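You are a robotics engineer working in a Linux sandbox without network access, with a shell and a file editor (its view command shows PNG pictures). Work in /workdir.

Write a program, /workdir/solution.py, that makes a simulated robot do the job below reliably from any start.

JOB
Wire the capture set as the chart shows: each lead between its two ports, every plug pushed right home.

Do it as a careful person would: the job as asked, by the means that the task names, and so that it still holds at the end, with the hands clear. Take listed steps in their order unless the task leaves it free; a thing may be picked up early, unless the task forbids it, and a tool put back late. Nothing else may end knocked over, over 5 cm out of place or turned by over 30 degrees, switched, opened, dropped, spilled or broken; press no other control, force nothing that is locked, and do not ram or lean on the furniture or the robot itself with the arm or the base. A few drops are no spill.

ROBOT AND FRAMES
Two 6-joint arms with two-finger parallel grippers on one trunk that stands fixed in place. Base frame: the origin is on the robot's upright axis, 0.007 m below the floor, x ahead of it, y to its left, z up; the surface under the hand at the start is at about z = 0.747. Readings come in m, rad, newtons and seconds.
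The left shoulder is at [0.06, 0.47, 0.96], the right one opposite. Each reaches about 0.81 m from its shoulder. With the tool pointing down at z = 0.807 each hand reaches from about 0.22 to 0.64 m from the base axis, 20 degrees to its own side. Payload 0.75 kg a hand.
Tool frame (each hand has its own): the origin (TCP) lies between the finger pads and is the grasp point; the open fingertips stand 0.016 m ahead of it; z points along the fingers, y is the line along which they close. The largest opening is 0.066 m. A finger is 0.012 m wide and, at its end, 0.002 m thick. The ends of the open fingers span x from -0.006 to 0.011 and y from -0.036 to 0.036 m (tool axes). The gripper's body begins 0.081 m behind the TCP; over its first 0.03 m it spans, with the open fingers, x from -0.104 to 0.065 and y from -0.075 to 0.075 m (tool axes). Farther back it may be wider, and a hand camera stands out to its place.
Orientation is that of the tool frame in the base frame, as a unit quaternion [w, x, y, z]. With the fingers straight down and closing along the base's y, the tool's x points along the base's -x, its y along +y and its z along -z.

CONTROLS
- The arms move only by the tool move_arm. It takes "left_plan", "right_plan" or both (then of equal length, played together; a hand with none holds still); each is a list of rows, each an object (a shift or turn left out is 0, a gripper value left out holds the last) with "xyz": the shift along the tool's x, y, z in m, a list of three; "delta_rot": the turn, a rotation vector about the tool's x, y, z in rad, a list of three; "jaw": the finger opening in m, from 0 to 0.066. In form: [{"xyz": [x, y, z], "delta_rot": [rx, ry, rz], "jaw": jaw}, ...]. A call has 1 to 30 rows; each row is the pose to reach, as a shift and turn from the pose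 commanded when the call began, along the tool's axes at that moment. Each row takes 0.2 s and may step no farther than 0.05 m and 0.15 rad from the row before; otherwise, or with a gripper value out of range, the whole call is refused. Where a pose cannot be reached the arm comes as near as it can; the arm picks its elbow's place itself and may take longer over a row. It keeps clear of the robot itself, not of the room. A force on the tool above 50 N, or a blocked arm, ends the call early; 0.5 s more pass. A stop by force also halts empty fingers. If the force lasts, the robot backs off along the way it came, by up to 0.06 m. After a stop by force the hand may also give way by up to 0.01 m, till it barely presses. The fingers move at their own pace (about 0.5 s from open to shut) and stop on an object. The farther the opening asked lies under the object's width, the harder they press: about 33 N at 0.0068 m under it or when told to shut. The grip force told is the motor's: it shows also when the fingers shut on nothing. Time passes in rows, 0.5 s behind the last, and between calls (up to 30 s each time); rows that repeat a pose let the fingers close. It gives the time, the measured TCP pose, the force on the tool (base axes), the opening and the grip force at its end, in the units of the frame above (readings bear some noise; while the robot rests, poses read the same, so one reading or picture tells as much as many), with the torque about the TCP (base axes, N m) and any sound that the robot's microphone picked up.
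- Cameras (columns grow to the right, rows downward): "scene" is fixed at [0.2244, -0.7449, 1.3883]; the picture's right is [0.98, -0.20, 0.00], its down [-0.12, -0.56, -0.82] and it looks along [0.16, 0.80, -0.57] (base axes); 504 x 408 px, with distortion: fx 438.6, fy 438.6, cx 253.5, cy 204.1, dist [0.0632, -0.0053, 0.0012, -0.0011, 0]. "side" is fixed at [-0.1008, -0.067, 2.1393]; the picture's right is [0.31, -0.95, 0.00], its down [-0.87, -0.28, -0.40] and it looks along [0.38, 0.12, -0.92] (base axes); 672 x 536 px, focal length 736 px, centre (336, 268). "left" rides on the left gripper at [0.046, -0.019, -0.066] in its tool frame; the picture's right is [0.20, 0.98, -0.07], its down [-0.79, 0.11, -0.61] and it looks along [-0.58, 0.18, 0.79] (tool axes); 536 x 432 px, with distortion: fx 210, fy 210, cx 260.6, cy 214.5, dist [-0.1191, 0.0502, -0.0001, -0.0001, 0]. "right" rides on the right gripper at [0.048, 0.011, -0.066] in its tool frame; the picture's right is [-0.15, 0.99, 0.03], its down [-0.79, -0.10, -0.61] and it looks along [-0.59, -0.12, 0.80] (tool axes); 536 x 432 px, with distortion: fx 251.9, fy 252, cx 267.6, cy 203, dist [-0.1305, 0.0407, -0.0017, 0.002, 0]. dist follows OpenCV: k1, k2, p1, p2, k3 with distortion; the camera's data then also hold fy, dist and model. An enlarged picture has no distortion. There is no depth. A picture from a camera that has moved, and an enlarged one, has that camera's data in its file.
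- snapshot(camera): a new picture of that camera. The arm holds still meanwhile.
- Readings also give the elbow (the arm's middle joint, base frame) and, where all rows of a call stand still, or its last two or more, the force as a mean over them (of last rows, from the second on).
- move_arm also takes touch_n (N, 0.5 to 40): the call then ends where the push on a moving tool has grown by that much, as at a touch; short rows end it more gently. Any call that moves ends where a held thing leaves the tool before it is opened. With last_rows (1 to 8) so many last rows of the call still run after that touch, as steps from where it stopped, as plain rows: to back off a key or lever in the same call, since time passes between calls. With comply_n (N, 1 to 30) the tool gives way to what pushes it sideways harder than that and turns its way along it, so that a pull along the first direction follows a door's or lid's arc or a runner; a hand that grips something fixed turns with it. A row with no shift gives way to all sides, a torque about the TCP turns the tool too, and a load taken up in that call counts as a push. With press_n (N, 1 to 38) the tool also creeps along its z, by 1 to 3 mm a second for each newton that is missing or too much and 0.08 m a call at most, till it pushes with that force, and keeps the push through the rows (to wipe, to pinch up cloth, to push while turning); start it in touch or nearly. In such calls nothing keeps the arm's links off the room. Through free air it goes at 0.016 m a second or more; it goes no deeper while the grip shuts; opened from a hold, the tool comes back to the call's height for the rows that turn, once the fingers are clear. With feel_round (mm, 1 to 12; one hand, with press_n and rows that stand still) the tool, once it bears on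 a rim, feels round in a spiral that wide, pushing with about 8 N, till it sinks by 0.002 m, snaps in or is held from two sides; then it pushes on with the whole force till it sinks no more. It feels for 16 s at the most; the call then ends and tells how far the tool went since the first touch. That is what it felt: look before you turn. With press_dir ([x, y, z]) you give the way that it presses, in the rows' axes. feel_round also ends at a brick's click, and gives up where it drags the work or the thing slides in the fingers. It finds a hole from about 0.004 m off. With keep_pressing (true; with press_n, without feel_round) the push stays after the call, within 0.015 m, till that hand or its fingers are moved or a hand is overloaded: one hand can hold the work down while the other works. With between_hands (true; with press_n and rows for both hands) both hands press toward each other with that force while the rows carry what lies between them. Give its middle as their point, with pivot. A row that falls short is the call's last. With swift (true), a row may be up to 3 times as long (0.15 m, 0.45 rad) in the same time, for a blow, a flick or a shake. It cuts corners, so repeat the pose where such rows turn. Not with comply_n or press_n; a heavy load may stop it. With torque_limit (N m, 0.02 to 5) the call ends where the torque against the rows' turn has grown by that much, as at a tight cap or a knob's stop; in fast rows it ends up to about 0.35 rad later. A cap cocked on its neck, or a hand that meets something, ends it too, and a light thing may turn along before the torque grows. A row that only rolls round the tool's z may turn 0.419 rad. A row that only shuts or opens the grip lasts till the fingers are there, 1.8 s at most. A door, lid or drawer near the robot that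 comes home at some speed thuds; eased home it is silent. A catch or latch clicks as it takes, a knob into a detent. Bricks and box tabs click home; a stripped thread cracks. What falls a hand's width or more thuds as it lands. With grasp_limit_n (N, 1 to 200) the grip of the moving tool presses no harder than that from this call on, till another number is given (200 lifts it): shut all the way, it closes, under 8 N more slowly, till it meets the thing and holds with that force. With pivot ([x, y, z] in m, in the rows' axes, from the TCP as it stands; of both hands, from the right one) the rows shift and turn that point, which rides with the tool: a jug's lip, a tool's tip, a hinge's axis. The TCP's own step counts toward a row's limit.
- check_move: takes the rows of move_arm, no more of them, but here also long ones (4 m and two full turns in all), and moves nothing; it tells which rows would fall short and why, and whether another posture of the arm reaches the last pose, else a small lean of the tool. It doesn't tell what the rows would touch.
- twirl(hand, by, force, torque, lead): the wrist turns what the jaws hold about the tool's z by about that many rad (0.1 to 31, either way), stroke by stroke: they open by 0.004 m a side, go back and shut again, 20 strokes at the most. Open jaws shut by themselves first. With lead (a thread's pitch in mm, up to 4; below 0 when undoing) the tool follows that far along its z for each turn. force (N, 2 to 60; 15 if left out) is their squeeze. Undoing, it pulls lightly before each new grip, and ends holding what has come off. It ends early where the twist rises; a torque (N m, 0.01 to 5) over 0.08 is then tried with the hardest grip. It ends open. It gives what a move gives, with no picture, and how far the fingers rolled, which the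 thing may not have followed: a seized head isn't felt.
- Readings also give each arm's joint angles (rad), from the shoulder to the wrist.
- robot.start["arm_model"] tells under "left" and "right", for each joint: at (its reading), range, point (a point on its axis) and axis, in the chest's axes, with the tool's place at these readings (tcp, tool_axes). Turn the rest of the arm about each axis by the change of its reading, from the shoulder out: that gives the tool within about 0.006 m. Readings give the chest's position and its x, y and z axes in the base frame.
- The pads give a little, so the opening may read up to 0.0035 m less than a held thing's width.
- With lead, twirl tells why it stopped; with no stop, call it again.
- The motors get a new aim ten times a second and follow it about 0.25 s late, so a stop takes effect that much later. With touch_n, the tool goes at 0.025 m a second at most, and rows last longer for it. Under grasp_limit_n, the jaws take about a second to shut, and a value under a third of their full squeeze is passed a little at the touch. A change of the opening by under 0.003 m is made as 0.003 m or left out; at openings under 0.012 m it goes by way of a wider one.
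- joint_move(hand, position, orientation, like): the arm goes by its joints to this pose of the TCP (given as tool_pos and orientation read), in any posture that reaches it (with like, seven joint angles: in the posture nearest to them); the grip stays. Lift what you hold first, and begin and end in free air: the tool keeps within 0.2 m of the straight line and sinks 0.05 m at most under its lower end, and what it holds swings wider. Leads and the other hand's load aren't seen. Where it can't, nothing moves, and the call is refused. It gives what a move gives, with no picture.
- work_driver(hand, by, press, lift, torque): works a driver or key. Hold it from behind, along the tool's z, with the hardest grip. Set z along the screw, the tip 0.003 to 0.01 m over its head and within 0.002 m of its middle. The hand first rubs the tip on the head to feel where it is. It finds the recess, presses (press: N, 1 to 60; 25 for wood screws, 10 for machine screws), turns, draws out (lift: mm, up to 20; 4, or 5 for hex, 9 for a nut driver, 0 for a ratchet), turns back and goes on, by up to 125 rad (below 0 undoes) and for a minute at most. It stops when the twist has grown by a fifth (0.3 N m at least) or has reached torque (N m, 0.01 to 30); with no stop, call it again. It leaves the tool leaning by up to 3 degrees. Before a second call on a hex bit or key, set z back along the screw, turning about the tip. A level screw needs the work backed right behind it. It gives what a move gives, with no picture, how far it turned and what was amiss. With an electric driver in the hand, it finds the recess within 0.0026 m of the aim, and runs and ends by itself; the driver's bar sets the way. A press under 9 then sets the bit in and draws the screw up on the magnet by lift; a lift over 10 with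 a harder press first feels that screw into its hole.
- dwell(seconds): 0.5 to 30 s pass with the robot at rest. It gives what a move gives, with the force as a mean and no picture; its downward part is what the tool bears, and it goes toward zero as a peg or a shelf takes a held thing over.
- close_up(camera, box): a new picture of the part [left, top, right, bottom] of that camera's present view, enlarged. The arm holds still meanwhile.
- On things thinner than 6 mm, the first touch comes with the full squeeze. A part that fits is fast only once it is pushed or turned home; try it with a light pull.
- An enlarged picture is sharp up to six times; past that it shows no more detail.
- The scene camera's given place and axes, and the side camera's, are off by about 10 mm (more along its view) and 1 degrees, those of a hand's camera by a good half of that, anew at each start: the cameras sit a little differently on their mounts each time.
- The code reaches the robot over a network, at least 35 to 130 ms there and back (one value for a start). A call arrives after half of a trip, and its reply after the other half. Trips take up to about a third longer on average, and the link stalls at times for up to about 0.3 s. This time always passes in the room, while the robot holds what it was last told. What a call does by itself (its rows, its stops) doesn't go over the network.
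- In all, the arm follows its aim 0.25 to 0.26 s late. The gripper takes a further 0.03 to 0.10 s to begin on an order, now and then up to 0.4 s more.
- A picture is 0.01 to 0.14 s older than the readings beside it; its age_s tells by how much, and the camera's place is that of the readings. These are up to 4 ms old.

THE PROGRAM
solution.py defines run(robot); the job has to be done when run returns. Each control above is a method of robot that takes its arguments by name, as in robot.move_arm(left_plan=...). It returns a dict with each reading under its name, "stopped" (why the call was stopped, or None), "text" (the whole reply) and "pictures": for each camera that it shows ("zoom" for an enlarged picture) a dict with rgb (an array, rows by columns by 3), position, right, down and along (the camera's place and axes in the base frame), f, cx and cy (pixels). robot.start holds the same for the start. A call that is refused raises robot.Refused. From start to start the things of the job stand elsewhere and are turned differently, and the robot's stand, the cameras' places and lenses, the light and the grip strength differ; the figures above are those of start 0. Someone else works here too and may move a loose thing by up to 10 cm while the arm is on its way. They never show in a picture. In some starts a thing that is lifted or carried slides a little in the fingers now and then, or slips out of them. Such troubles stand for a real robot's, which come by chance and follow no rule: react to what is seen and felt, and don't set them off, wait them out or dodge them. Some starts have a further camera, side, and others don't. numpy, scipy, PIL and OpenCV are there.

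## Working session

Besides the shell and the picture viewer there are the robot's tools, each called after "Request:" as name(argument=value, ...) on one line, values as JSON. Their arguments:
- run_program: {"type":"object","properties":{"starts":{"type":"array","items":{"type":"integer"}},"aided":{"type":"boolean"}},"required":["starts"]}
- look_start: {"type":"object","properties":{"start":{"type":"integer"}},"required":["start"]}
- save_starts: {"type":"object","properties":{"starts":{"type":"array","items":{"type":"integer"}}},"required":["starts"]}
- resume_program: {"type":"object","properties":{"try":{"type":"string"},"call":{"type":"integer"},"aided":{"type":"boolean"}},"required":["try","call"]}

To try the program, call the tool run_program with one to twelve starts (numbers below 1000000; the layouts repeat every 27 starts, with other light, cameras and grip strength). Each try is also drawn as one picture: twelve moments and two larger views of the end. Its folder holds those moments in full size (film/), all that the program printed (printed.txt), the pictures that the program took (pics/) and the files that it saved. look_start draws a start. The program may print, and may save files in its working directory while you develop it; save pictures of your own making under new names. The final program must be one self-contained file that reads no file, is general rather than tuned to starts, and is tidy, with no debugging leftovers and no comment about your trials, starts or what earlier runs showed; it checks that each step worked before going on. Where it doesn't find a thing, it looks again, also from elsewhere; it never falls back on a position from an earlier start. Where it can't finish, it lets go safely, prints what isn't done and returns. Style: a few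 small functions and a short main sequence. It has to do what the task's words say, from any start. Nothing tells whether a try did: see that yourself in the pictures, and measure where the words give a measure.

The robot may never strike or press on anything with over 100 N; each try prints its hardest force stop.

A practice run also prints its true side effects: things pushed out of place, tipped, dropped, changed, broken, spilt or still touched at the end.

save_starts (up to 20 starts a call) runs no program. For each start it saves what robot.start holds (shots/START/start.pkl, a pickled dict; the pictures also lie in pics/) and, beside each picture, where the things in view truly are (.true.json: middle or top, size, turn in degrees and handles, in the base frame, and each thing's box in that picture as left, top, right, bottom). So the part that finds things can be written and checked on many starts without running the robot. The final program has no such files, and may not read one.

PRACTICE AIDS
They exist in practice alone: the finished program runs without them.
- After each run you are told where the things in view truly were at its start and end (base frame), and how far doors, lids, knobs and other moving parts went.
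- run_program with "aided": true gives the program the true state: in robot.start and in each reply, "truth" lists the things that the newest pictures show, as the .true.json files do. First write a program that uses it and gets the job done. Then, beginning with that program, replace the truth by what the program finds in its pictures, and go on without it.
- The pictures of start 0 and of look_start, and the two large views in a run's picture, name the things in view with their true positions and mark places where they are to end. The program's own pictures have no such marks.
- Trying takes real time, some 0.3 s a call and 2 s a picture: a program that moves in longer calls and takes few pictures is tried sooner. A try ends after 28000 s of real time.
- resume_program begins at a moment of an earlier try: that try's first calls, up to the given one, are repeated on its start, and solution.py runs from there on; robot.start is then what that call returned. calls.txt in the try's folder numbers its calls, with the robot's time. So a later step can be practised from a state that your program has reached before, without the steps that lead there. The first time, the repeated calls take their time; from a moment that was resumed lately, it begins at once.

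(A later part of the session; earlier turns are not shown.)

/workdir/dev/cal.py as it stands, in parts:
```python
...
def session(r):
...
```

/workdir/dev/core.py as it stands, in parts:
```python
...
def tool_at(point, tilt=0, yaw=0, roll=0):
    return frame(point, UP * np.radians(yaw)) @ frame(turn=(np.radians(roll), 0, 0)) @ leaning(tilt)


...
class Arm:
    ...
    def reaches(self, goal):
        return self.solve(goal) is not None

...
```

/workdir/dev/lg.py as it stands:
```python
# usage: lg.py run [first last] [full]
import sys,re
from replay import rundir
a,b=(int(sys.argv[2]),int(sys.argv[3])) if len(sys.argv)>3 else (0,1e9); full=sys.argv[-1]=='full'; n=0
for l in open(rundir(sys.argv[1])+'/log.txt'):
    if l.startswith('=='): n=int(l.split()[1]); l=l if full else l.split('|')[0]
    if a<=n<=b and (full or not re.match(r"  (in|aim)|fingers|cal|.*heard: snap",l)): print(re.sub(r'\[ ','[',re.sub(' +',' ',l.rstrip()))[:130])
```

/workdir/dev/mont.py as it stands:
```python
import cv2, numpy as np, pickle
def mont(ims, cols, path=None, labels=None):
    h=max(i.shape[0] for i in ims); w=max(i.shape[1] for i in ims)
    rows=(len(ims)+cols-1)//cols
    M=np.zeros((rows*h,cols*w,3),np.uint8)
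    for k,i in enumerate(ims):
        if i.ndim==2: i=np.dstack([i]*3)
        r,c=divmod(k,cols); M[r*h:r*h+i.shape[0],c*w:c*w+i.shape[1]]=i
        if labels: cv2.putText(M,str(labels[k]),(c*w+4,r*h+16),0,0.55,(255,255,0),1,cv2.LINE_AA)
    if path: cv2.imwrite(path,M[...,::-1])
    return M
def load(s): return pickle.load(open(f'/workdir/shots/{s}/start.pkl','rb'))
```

```bash
cd /workdir/dev && ls ../runs/016_start12/pics | tail -20; cat exp5.py | head -50; cat pv.py cal.py; python3 - <<'E'
import pickle,glob,numpy as np
np.set_printoptions(precision=2,suppress=True)
for s in list(range(0,14)):
    st=pickle.load(open(f'/workdir/shots/{s}/start.pkl','rb'))
    p=st['pictures']['scene']; print(s,np.array(p['position']),np.array(p['along']),round(p['f']),p['rgb'].shape)
E
```

```text
128_left.json
128_left.png
129_right.json
129_right.png
133_zoom.json
133_zoom.png
134_scene.json
134_scene.png
135_zoom.json
135_zoom.png
136_scene.json
136_scene.png
137_zoom.json
137_zoom.png
139_scene.json
139_scene.png
140_zoom.json
140_zoom.png
141_zoom.json
141_zoom.png
def run(robot):
    robot=Rec(robot); r=robot.start
    robot.start=dict(robot.start); robot.start['pictures']={h:robot.snapshot(camera=h)['pictures'][h] for h in ('left','right')}
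    print(robot.start.keys())
    R=Arm(robot,'right'); 
    for p in (tool_at((0.5,0.04,0.86),t,y) for t in (45,40,50) for y in (80,70,60)):
        if R.reaches(p): break
    R.swing(moved(p,(-0.05,-0.05,0.05))); R.swing(p)
    R.look_at((0.592,0.44,0.768),0.04)
    zoom(robot,'scene',(0.446,-0.026,0.74),35)
    zoom(robot,'scene',(0.58,0.44,0.768),35)
    robot.move_arm(left_plan=[{'xyz':[0.014*k,0,-0.005*k]} for k in (0.5,1,1.5,1.5)])
    zoom(robot,'scene',(0.58,0.44,0.768),35)
    R.look_at((0.592,0.44,0.768),0.04)
# usage: pv.py run first last [scale] [cols]
import sys
from replay import *
from mont import *
st,L=calls(rundir(sys.argv[1])); a,b=int(sys.argv[2]),int(sys.argv[3]); f=float(sys.argv[4]) if len(sys.argv)>4 else .5
ims=[];lab=[]
for n,c in enumerate(L,1):
    if a<=n<=b:
        for k,p in c[2]['pictures'].items():
            if c[0]=='snapshot' and len(sys.argv)<7: continue
            im=cv2.imread(p['file'])[...,::-1]
            if c[1]['camera'] in('left','right'): im=im[::-1,::-1]
            im=(255*(im/255)**0.65).astype('uint8')
            ims.append(cv2.resize(im,None,fx=f,fy=f,interpolation=cv2.INTER_AREA)); lab.append('%d %s'%(n,c[1]['camera'][0]))
mont(ims,int(sys.argv[5]) if len(sys.argv)>5 else int(3/f),'/workdir/view/a.png',lab); print(len(ims))
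from core import *
from replay import *
import os,sys
np.set_printoptions(precision=1,suppress=True,linewidth=200)
def show(v,g=0.6): return (255*(np.nan_to_num(v.rgb,nan=30)/255)**g).astype('uint8').copy()
def dots(im,P,ok=None,r=1.2):
    for i,p in enumerate(P): cv2.circle(im,tuple(np.round(np.clip(p,-1e4,1e4)*16).astype(int)),int(r*16),(0,255,0) if ok is None or ok[i] else (255,0,255),-1,cv2.LINE_AA,4)
    return im
def calibrated(d):
    """replays the calibration of exp2"""
    st,C=calls(d)
    class R: start=st
    A={h:Arm(R,h) for h in ('left','right')}; B=Bench(list(A.values())); good={'left':0,'right':0}; V=[]; T=None
    for n,kw,r in C:
        if n=='snapshot': T=r['truth']; continue
        if n!='close_up':
            for a in A.values(): a.take(r)
            continue
        a=A[kw['camera']]; v=HandView(withrgb(r)['pictures']['zoom'],a)
        if a.tips_seen is None: a.find_fingers(v); continue
        v.blank_fingers()
        if T: V.append(v)
        elif good[a.name]<2:
            row=find_row(v); good[a.name]+= row is not None and len(B.learn(v,0.015,row))>=3
        else: B.learn(v,0.02 if kw['box'][2]-kw['box'][0]>500 else 0.008)
    for a in A.values(): a.robot=None
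    return A,B,V,T
if __name__=='__main__':
    for s in (0,1,2,12,13,17):
        o=calibrated(rundir('010_start%d'%s)); pickle.dump(o,open('/tmp/cal%d.pkl'%s,'wb')); B=o[1]
        print(s,B.state[[0,1,2,12,13,14,28]]*1000,round(B.misses(B.state).std(),2),round(B.table,4),min(t['foot_top_z'][0] for t in o[3] if 'plug' in t['name']),B.state[29:].reshape(-1,3).T*1000)
def session(r):
    d=rundir(r); st,L=calls(d); state,tips=pickle.load(open(d+'/state.pkl','rb'))
    class R: start=st
    A={h:Arm(R,h) for h in ('left','right')}; B=Bench(list(A.values())); B.state[:len(state)]=state; B.row,B.spots=B.layout(B.state)
    for arm,own,t in zip(B.arms,state[:24].reshape(2,12),tips): arm.offsets,arm.mount,arm.tips_seen=own[:6],arm.told_mount@frame(own[6:9],own[9:]),t
    def view(n):
        c=L[n-1]; a=A[c[1]['camera']]; a.take(next(x[2] for x in L[n-1::-1] if 'left_width' in x[2]))
        v=HandView(withrgb(c[2])['pictures']['zoom'],a); v.raw=v.rgb.copy(); v.blank_fingers(); v.truth=c[2].get('truth'); return v
    return B,view,L,open(d+'/log.txt').read().split('\n')
0 [ 0.22 -0.74  1.39] [ 0.16  0.8  -0.57] 439 (408, 504, 3)
1 [ 0.28 -0.73  1.17] [ 0.07  0.94 -0.34] 553 (408, 504, 3)
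2 [ 0.11 -0.82  1.13] [ 0.36  0.88 -0.31] 523 (408, 504, 3)
3 [-0.12  0.    1.49] [ 0.67  0.01 -0.74] 229 (408, 504, 3)
4 [ 0.04 -0.77  1.15] [ 0.39  0.87 -0.3 ] 528 (408, 504, 3)
5 [ 0.24 -0.67  1.38] [ 0.11  0.81 -0.58] 485 (408, 504, 3)
6 [ 0.16 -0.79  1.13] [ 0.2   0.93 -0.3 ] 544 (408, 504, 3)
7 [ 0.21 -0.82  1.19] [ 0.09  0.93 -0.37] 522 (408, 504, 3)
8 [ 0.58 -0.53  1.61] [-0.25  0.54 -0.8 ] 399 (408, 504, 3)
9 [ 0.21 -0.8   1.18] [ 0.12  0.92 -0.36] 496 (408, 504, 3)
10 [ 0.38 -0.81  1.12] [-0.01  0.96 -0.29] 498 (408, 504, 3)
11 [ 0.31 -0.81  1.15] [ 0.05  0.94 -0.32] 529 (408, 504, 3)
12 [ 0.46 -0.48  1.67] [-0.09  0.54 -0.84] 405 (408, 504, 3)
13 [ 0.47 -0.69  1.39] [-0.23  0.75 -0.62] 458 (408, 504, 3)
```

```bash
cd /workdir/dev && python3 pv.py 016_start12 133 141 0.7 3
```

```text
Traceback (most recent call last):
  File "/workdir/dev/pv.py", line 15, in <module>
    mont(ims,int(sys.argv[5]) if len(sys.argv)>5 else int(3/f),'/workdir/view/a.png',lab); print(len(ims))
    ~~~~^^^^^^^^^^^^^^^^^^^^^^^^^^^^^^^^^^^^^^^^^^^^^^^^^^^^^^^^^^^^^^^^^^^^^^^^^^^^^^^^^
  File "/workdir/dev/mont.py", line 3, in mont
    h=max(i.shape[0] for i in ims); w=max(i.shape[1] for i in ims)
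ValueError: max() iterable argument is empty
```

View /workdir/view/a.png

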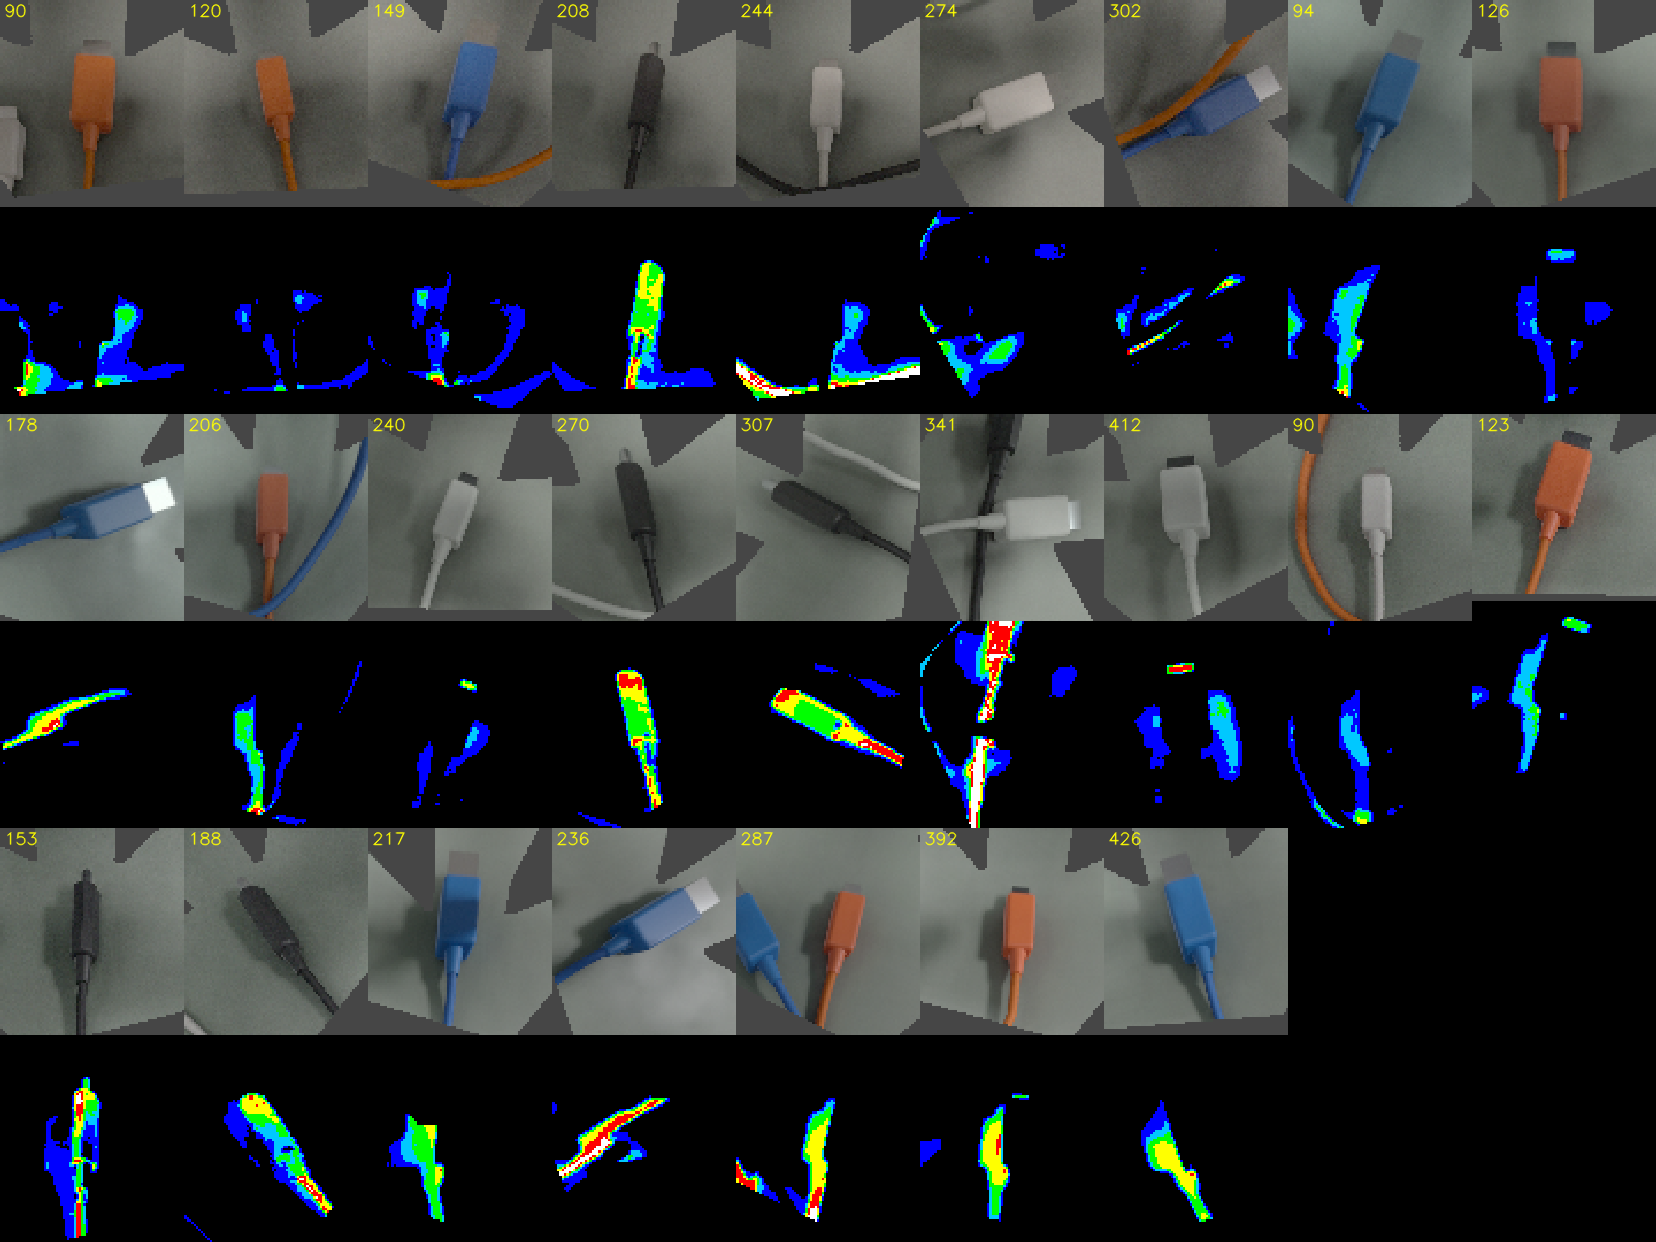

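```bash
cd /workdir/dev && python3 - <<'E'
import cv2,numpy as np
from mont import *
ims=[cv2.imread(f'/workdir/runs/016_start12/pics/{n}_zoom.png')[...,::-1] for n in (133,141)]
ims=[(255*(i[::-1,::-1]/255)**.65).astype('uint8') for i in ims]
mont(ims,2,'/workdir/view/a.png',['133','141'])
E
```

```text
(no output)
```

View /workdir/view/a.png

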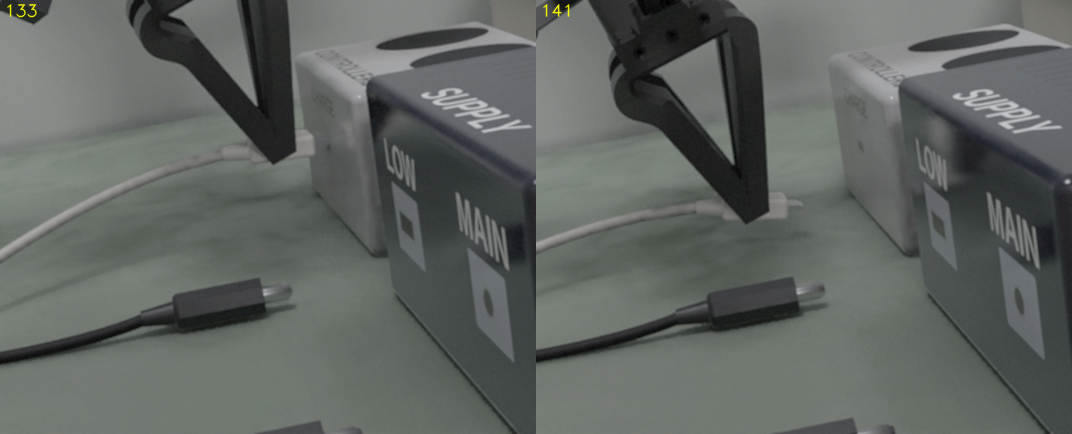

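```bash
cd /workdir/dev && python3 lg.py 017_start0 465 465 full | tail -32 | cut -c1-75; python3 lg.py 017_start2 227 227 full | grep -v aim | tail -36 | cut -c1-75
```

```text
== 465 LINK right 25 [465.4 -208.7] -11 c0.00 | CH 0.97/1.3 LO 0.95/2.7 MA 
 hover 469 0.94 [-0.8 -1.7] T[-0.3 1.1 -2.5] a1 t0
 stereo 0.84 z0.1 p-1 T[-0.7 1.1 -2.7] a1 t0
 down -0.0043 [0.6 1.2 0.9] [0.1 -1. 0.2] [-0.5 1.5 13.6]
 grip -1.2 [-0.2 0. -0. ] T[-1.3 1.3 -2.7] a-1 t0
 held T[0.1 1.2 -1.9] a0 t1
 aim [-0.1 -2. -1.3]
 aim [-0.3 1.6 0.2]
 aim [-0. -0. 0.8]
 in 0 [-10.7 0.7 -0.8] F[-13 -12 4] T[-0.4 1.3 -2.4] a-0 t1
 in 3 [-9.2 0.5 -0.8] F[-9 -6 2] T[0.1 1.5 -2.4] a-0 t1
 in 6 [-7. -0. -0.7] F[-13 -9 1] T[-0.1 1.1 -2.3] a-0 t1
 in 9 [-6.4 0.1 -0.7] F[-14 -6 0] T[0.3 1.1 -2.3] a-1 t2
 in 12 [-4.8 0.3 -0.7] F[-22 -12 0] T[-0.3 0.9 -2.2] a-1 t2
 in 15 [-4.2 0.4 -0.8] F[-29 -12 1] T[0.1 0.9 -2.1] a0 t2
 in 18 [-4. 0.4 -0.7] F[-30 -11 2] T[-0.1 0.8 -2.2] a0 t2
 in 21 [-3.9 0.5 -0.6] F[-34 -15 1] T[-0.2 0.7 -2.2] a0 t2
 in 24 [-3.9 0.5 -0.6] F[-36 -13 0] T[-0.2 0.6 -2.2] a-1 t1
 in 27 [-3.9 0.5 -0.4] F[-41 -16 1] T[-0.2 0.6 -2.3] a-0 t1
 end 30 False [-3.9 0.5 -0.4] F[-41 -16 1] T[-0.2 0.6 -2.3] a-0 t1
 aim [0.9 0. -0.7]
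 aim [-0.7 0.5 0.8]
 in 0 [-11.4 -0.3 -0.2] F[-10 -10 1] T[0.3 1.4 -2. ] a-0 t0
 in 3 [-9.6 -0.1 -0.2] F[-13 -11 1] T[-0.5 1.2 -2. ] a1 t0
 in 6 [-8.1 0.1 0. ] F[-13 -8 -1] T[-0. 1.1 -2.1] a0 t0
 in 9 [-5.6 0. -0.1] F[-14 -8 -1] T[-0.5 1.1 -1.9] a0 t0
 in 12 [-3.4 0.3 -0.1] F[-20 -9 -1] T[-0.7 1. -2.7] a0 t1
 [504] ['heard: snap']
 in 15 [-0.4 0.2 -0.1] F[-21 -7 -2] T[-0.7 1.2 -2.4] a-0 t1
 end 18 True [-0.3 0.3 -0.1] F[-30 -12 -1] T[-0.8 1. -2.4] a-0 t1
 home? LINK 509 0.92 [-1.4 0. ] T[0.3 0.9 -3.1] a1 t1
 grip -1.1 [0.6 0. 0.5] T[-8.3 -1.3 0.6] a0 t0
 held T[-8.8 -1.1 0.2] a0 t-1
 in 0 [-11.6 0.3 -0.6] F[-9 -11 3] T[-7.8 -1.6 0.3] a-0 t0
 in 3 [-10.6 -0.1 -0.5] F[-9 -10 2] T[-7.8 -1.1 0.1] a-0 t0
 in 6 [-9.1 -0. -0.5] F[-12 -11 2] T[-8.3 -1.1 0.1] a-1 t0
 in 9 [-6.4 -0.2 -0.6] F[-12 -7 -1] T[-7.9 -1.3 0.5] a0 t0
 in 12 [-5.6 -0.1 -0.9] F[-17 -8 0] T[-7.7 -1.2 0.7] a-0 t0
 in 15 [-4.2 0.2 -0.7] F[-23 -10 -1] T[-8.2 -1.2 0.8] a-0 t0
 in 18 [-3.7 0.4 -0.7] F[-26 -12 0] T[-8.6 -2.4 0.9] a-1 t0
 in 21 [-3.4 0.7 -0.6] F[-29 -11 0] T[-8.9 -2.6 0.7] a-1 t0
 in 24 [-3.2 1. -0.5] F[-36 -15 1] T[-8.1 -2.6 0.7] a-1 t0
 in 27 [-3. 0.9 -0.6] F[-35 -9 2] T[-8.3 -1.7 1.1] a-1 t0
 end 30 False [-2.7 1.3 -0.2] F[-40 -18 0] T[-8.7 -1.9 1.3] a-1 t0
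 in 0 [-11.8 0.4 2.5] F[-7 -9 2] T[-8.6 -1.6 0.2] a0 t-2
 in 3 [-10.1 -0.2 0.7] F[-9 -10 1] T[-8.3 -0.9 0.8] a0 t-4
 in 6 [-8.9 -0. 0.6] F[-13 -11 1] T[-8.5 -2. 0.9] a0 t-4
 in 9 [-6.2 -0.1 0.2] F[-18 -11 0] T[-9.1 -1.6 1.3] a0 t-4
 in 12 [-5.3 0.4 0.1] F[-23 -15 2] T[-9. -2. 0.3] a0 t-4
 in 15 [-5.3 0.4 0. ] F[-27 -14 1] T[-9.1 -2.1 0.4] a0 t-4
 in 18 [-5.2 0.7 -0.1] F[-31 -16 3] T[-9.2 -2.4 0.5] a0 t-3
 in 21 [-5.1 0.6 -0.4] F[-33 -16 3] T[-9.2 -2.5 0.7] a1 t-3
 in 24 [-4.9 0.9 -0.7] F[-39 -19 4] T[-9.5 -2.7 1.1] a1 t-2
 end 27 False [-4.9 0.9 -0.7] F[-39 -19 4] T[-9.5 -2.7 1.1] a1 t-2
 in 0 [-11.6 0.6 -2.3] F[-9 -11 3] T[-8.8 -1.8 1. ] a0 t-2
 in 3 [-11.7 0.5 -2.3] F[-9 -8 3] T[-8.8 -1.8 1. ] a0 t-2
 in 6 [-8.7 -0.4 -1. ] F[-11 -8 1] T[-8.6 -1.5 0.8] a0 t1
 in 9 [-5.9 -0. -1.2] F[-12 -7 -1] T[-9.5 -1.4 1.2] a-0 t1
 in 12 [-4.5 -0.1 -1.2] F[-15 -5 -2] T[-8.8 -1.8 1.4] a0 t1
 in 15 [-3.6 0. -1.1] F[-20 -5 -1] T[-8.7 -1.8 1.5] a0 t1
 in 18 [-1. 0.3 -1.2] F[-25 -11 0] T[-9.2 -1.6 1.8] a-0 t2
 in 21 [-0.9 0.7 -1.2] F[-31 -12 1] T[-9.4 -1.9 1.9] a-0 t2
 in 24 [-0.6 1.1 -1. ] F[-36 -14 2] T[-9.7 -2.2 1.9] a-1 t1
 in 27 [-0.5 1.4 -0.7] F[-39 -16 2] T[-9.8 -2.5 1.8] a-1 t1
 end 30 False [-0.5 1.4 -0.7] F[-39 -16 2] T[-9.8 -2.5 1.8] a-1 t1
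 [285] ['heard: snap']
 home? LINK 288 0.92 [-2.1 -0.5] T[-7.2 -1.7 -0.1] a1 t1
```

```bash
cd /workdir/dev && cat > an16.py <<'E'
from cal import *
import json,glob
B,view,L,lg=session('017_start12')
A=B.arms[0]
print(A.chain.limits.T, B.table)
# max horizontal distance of seat for tilt
for y in (0.06,0.03,0,-0.03,-0.06):
    row=[]
    for t in (15,20,25,30,35,40,45):
        xs=[x for x in np.arange(0.4,0.66,0.005) if A.reaches(tool_at((x-0.012,y,0.785),t))]
        row.append(max(xs) if xs else 0)
    print('face x max, y',y,np.array(row)*1000)
for x in (0.38,0.42,0.46,0.5):
  for y in (0,0.04,0.08,0.12):
    out=[]
    for t in (20,30,40):
        hs=[h for h in range(-120,121,5) if A.reaches(tool_at((x,y,0.757),t,h)) and A.reaches(tool_at((x,y,0.807),t,h))]
        out.append((min(hs),max(hs)) if hs else None)
    print(x,y,out)
for s in list(range(27)):
    T=json.load(open(glob.glob(f'/workdir/shots/{s}/pics/*scene.true.json')[0]))
    T=T if isinstance(T,list) else T['things']
    print(s,' '.join('%s(%d,%d,%d%s)'%(t['name'][:3],t['centre'][0]*100,t['centre'][1]*100,t['yaw']+90,'C' if max(t['size'])<.045 else '') for t in T if 'plug' in t['name']))
E
python3 an16.py
```

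```text
[[-3.  -1.8  0.1 -1.8  0.2 -3. ]
 [ 3.   1.2  3.1  1.8  2.2  3. ]] 0.7378672220367386
face x max, y 0.06 [555. 570. 585. 600. 610. 620. 630.]
face x max, y 0.03 [525. 540. 555. 565. 580. 590. 595.]
face x max, y 0 [490. 505. 520. 530. 545. 550. 560.]
face x max, y -0.03 [445. 460. 475. 490. 500. 510. 515.]
face x max, y -0.06 [  0. 410. 425. 435. 445. 455. 460.]
0.38 0 [(-120, 45), (-120, 35), (-120, 30)]
0.38 0.04 [(-120, 85), (-120, 60), (-120, 45)]
0.38 0.08 [(-120, 120), (-120, 90), (-120, 65)]
0.38 0.12 [(-120, 120), (-120, 120), (-120, 90)]
0.42 0 [(-120, 30), (-120, 25), (-120, 25)]
0.42 0.04 [(-120, 60), (-120, 45), (-120, 40)]
0.42 0.08 [(-120, 100), (-120, 70), (-120, 55)]
0.42 0.12 [(-120, 120), (-120, 100), (-120, 75)]
0.46 0 [(-110, 10), (-115, 15), (-115, 15)]
0.46 0.04 [(-120, 40), (-120, 35), (-120, 30)]
0.46 0.08 [(-120, 70), (-120, 55), (-120, 45)]
0.46 0.12 [(-120, 105), (-120, 75), (-120, 60)]
0.5 0 [(-80, -15), (-95, 0), (-100, 5)]
0.5 0.04 [(-105, 20), (-110, 20), (-110, 20)]
0.5 0.08 [(-120, 45), (-120, 40), (-120, 35)]
0.5 0.12 [(-120, 70), (-120, 60), (-120, 50)]
0 bla(44,44,-9) bla(42,33,-9) whi(39,23,-2C) whi(39,11,-4) ora(42,19,-3) ora(39,-2,-6C) blu(46,-20,-11) blu(44,-32,-11)
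1 bla(39,38,-15) bla(36,27,-15) whi(31,20,30C) whi(37,10,31) ora(46,12,-6) ora(44,-9,-7C) blu(42,-1,-21) blu(38,-12,-23)
2 bla(39,39,6) bla(40,28,6) whi(46,24,-27C) whi(41,13,-27) ora(40,5,-7) ora(37,-16,-7C) blu(36,-21,-25) blu(31,-32,-25)
3 bla(34,28,-14) bla(31,18,-14) whi(38,12,19C) whi(43,1,22) ora(37,5,-4) ora(35,-16,-4C) blu(41,-25,-7) blu(40,-37,-7)
4 bla(42,42,14) bla(43,31,12) whi(46,25,-36C) whi(40,15,-37) ora(49,14,-14) ora(44,-6,-14C) blu(39,-11,-7) blu(37,-23,-7)
5 bla(38,34,21) bla(42,24,21) whi(40,19,24C) whi(46,8,25) ora(44,12,1) ora(44,-9,5C) blu(45,-5,-27) blu(39,-16,-24)
6 bla(50,40,-44) bla(42,32,-44) whi(41,23,-17C) whi(38,12,-17) ora(45,6,-17) ora(39,-14,-17C) blu(42,-9,-29) blu(36,-20,-29)
7 bla(37,28,3) bla(38,17,5) whi(41,22,-25C) whi(36,11,-22) ora(42,0,0) ora(42,-21,0C) blu(38,-13,-29) blu(33,-23,-28)
8 bla(35,43,25) bla(39,33,25) whi(46,11,4C) whi(48,0,6) ora(45,5,-14) ora(41,-15,-9C) blu(48,-7,1) blu(48,-19,1)
9 bla(33,45,20) bla(37,34,20) whi(36,26,-22C) whi(32,15,-22) ora(39,12,1) ora(39,-9,1C) blu(32,-17,23) blu(37,-28,23)
10 bla(46,47,-25) bla(42,37,-25) whi(46,20,-1C) whi(45,8,-8) ora(47,12,-13) ora(42,-8,-13C) blu(41,-16,16) blu(44,-28,16)
11 bla(39,28,-7) bla(37,17,-10) whi(48,23,-16C) whi(45,12,-16) ora(50,3,-23) ora(41,-18,-29C) blu(42,-12,33) blu(48,-23,28)
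12 bla(53,36,-8) bla(52,25,-7) whi(42,18,-4C) whi(42,6,-3) ora(53,17,-23) ora(44,-2,-25C) blu(41,-17,-11) blu(39,-28,-10)
13 bla(36,52,15) bla(39,41,15) whi(38,28,7C) whi(39,17,7) ora(39,10,-9) ora(35,-10,-9C) blu(37,-18,-31) blu(31,-28,-31)
14 bla(45,43,-17) bla(42,33,-17) whi(34,23,20C) whi(38,11,20) ora(47,4,4) ora(48,-17,4C) blu(41,-20,-27) blu(35,-31,-27)
15 bla(37,44,-13) bla(35,33,-13) whi(40,18,1C) whi(39,6,-2) ora(40,12,-13) ora(35,-8,-14C) blu(39,-19,10) blu(41,-31,10)
16 bla(34,43,-7) bla(32,33,-7) whi(32,27,15C) whi(35,15,15) ora(39,10,3) ora(40,-11,3C) blu(40,-17,2) blu(41,-29,2)
17 bla(35,42,41) bla(42,34,42) whi(38,23,-27C) whi(37,14,-7) ora(45,14,-1) ora(45,-7,-1C) blu(42,-17,-26) blu(37,-28,-26)
18 bla(34,41,-11) bla(32,30,-11) whi(33,21,19C) whi(37,10,23) ora(39,15,-22) ora(31,-5,-22C) blu(37,-11,-8) blu(35,-23,-8)
19 bla(41,40,-32) bla(36,31,-32) whi(41,25,9C) whi(43,12,6) ora(49,18,-29) ora(38,0,-30C) blu(33,-20,32) blu(40,-30,32)
20 bla(36,47,-8) bla(34,36,-8) whi(33,29,2C) whi(34,17,2) ora(44,17,7) ora(46,-4,7C) blu(37,-14,43) blu(46,-23,43)
21 bla(37,41,18) bla(40,31,18) whi(37,19,-2C) whi(37,7,-2) ora(36,11,-3) ora(34,-10,-3C) blu(41,-26,-23) blu(37,-37,-23)
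22 bla(36,42,0) bla(36,31,2) whi(43,34,-2C) whi(42,22,-4) ora(35,26,5) ora(37,4,6C) blu(37,-1,1) blu(37,-13,1)
23 bla(34,36,27) bla(39,26,27) whi(51,25,-10C) whi(49,13,-10) ora(48,8,1) ora(49,-13,1C) blu(42,-23,-32) blu(35,-33,-32)
24 bla(44,35,-27) bla(33,24,-52) whi(37,31,39C) whi(44,18,24) ora(45,9,7) ora(48,-12,7C) blu(52,-19,4) blu(52,-31,4)
25 bla(35,40,-15) bla(32,29,-15) whi(36,25,14C) whi(39,13,14) ora(45,6,-5) ora(43,-15,-5C) blu(50,-19,-16) blu(47,-31,-16)
26 bla(36,33,6) bla(38,22,6) whi(44,23,24C) whi(49,6,-10) ora(50,13,-34) ora(38,-4,-34C) blu(35,-15,27) blu(40,-25,27)
```

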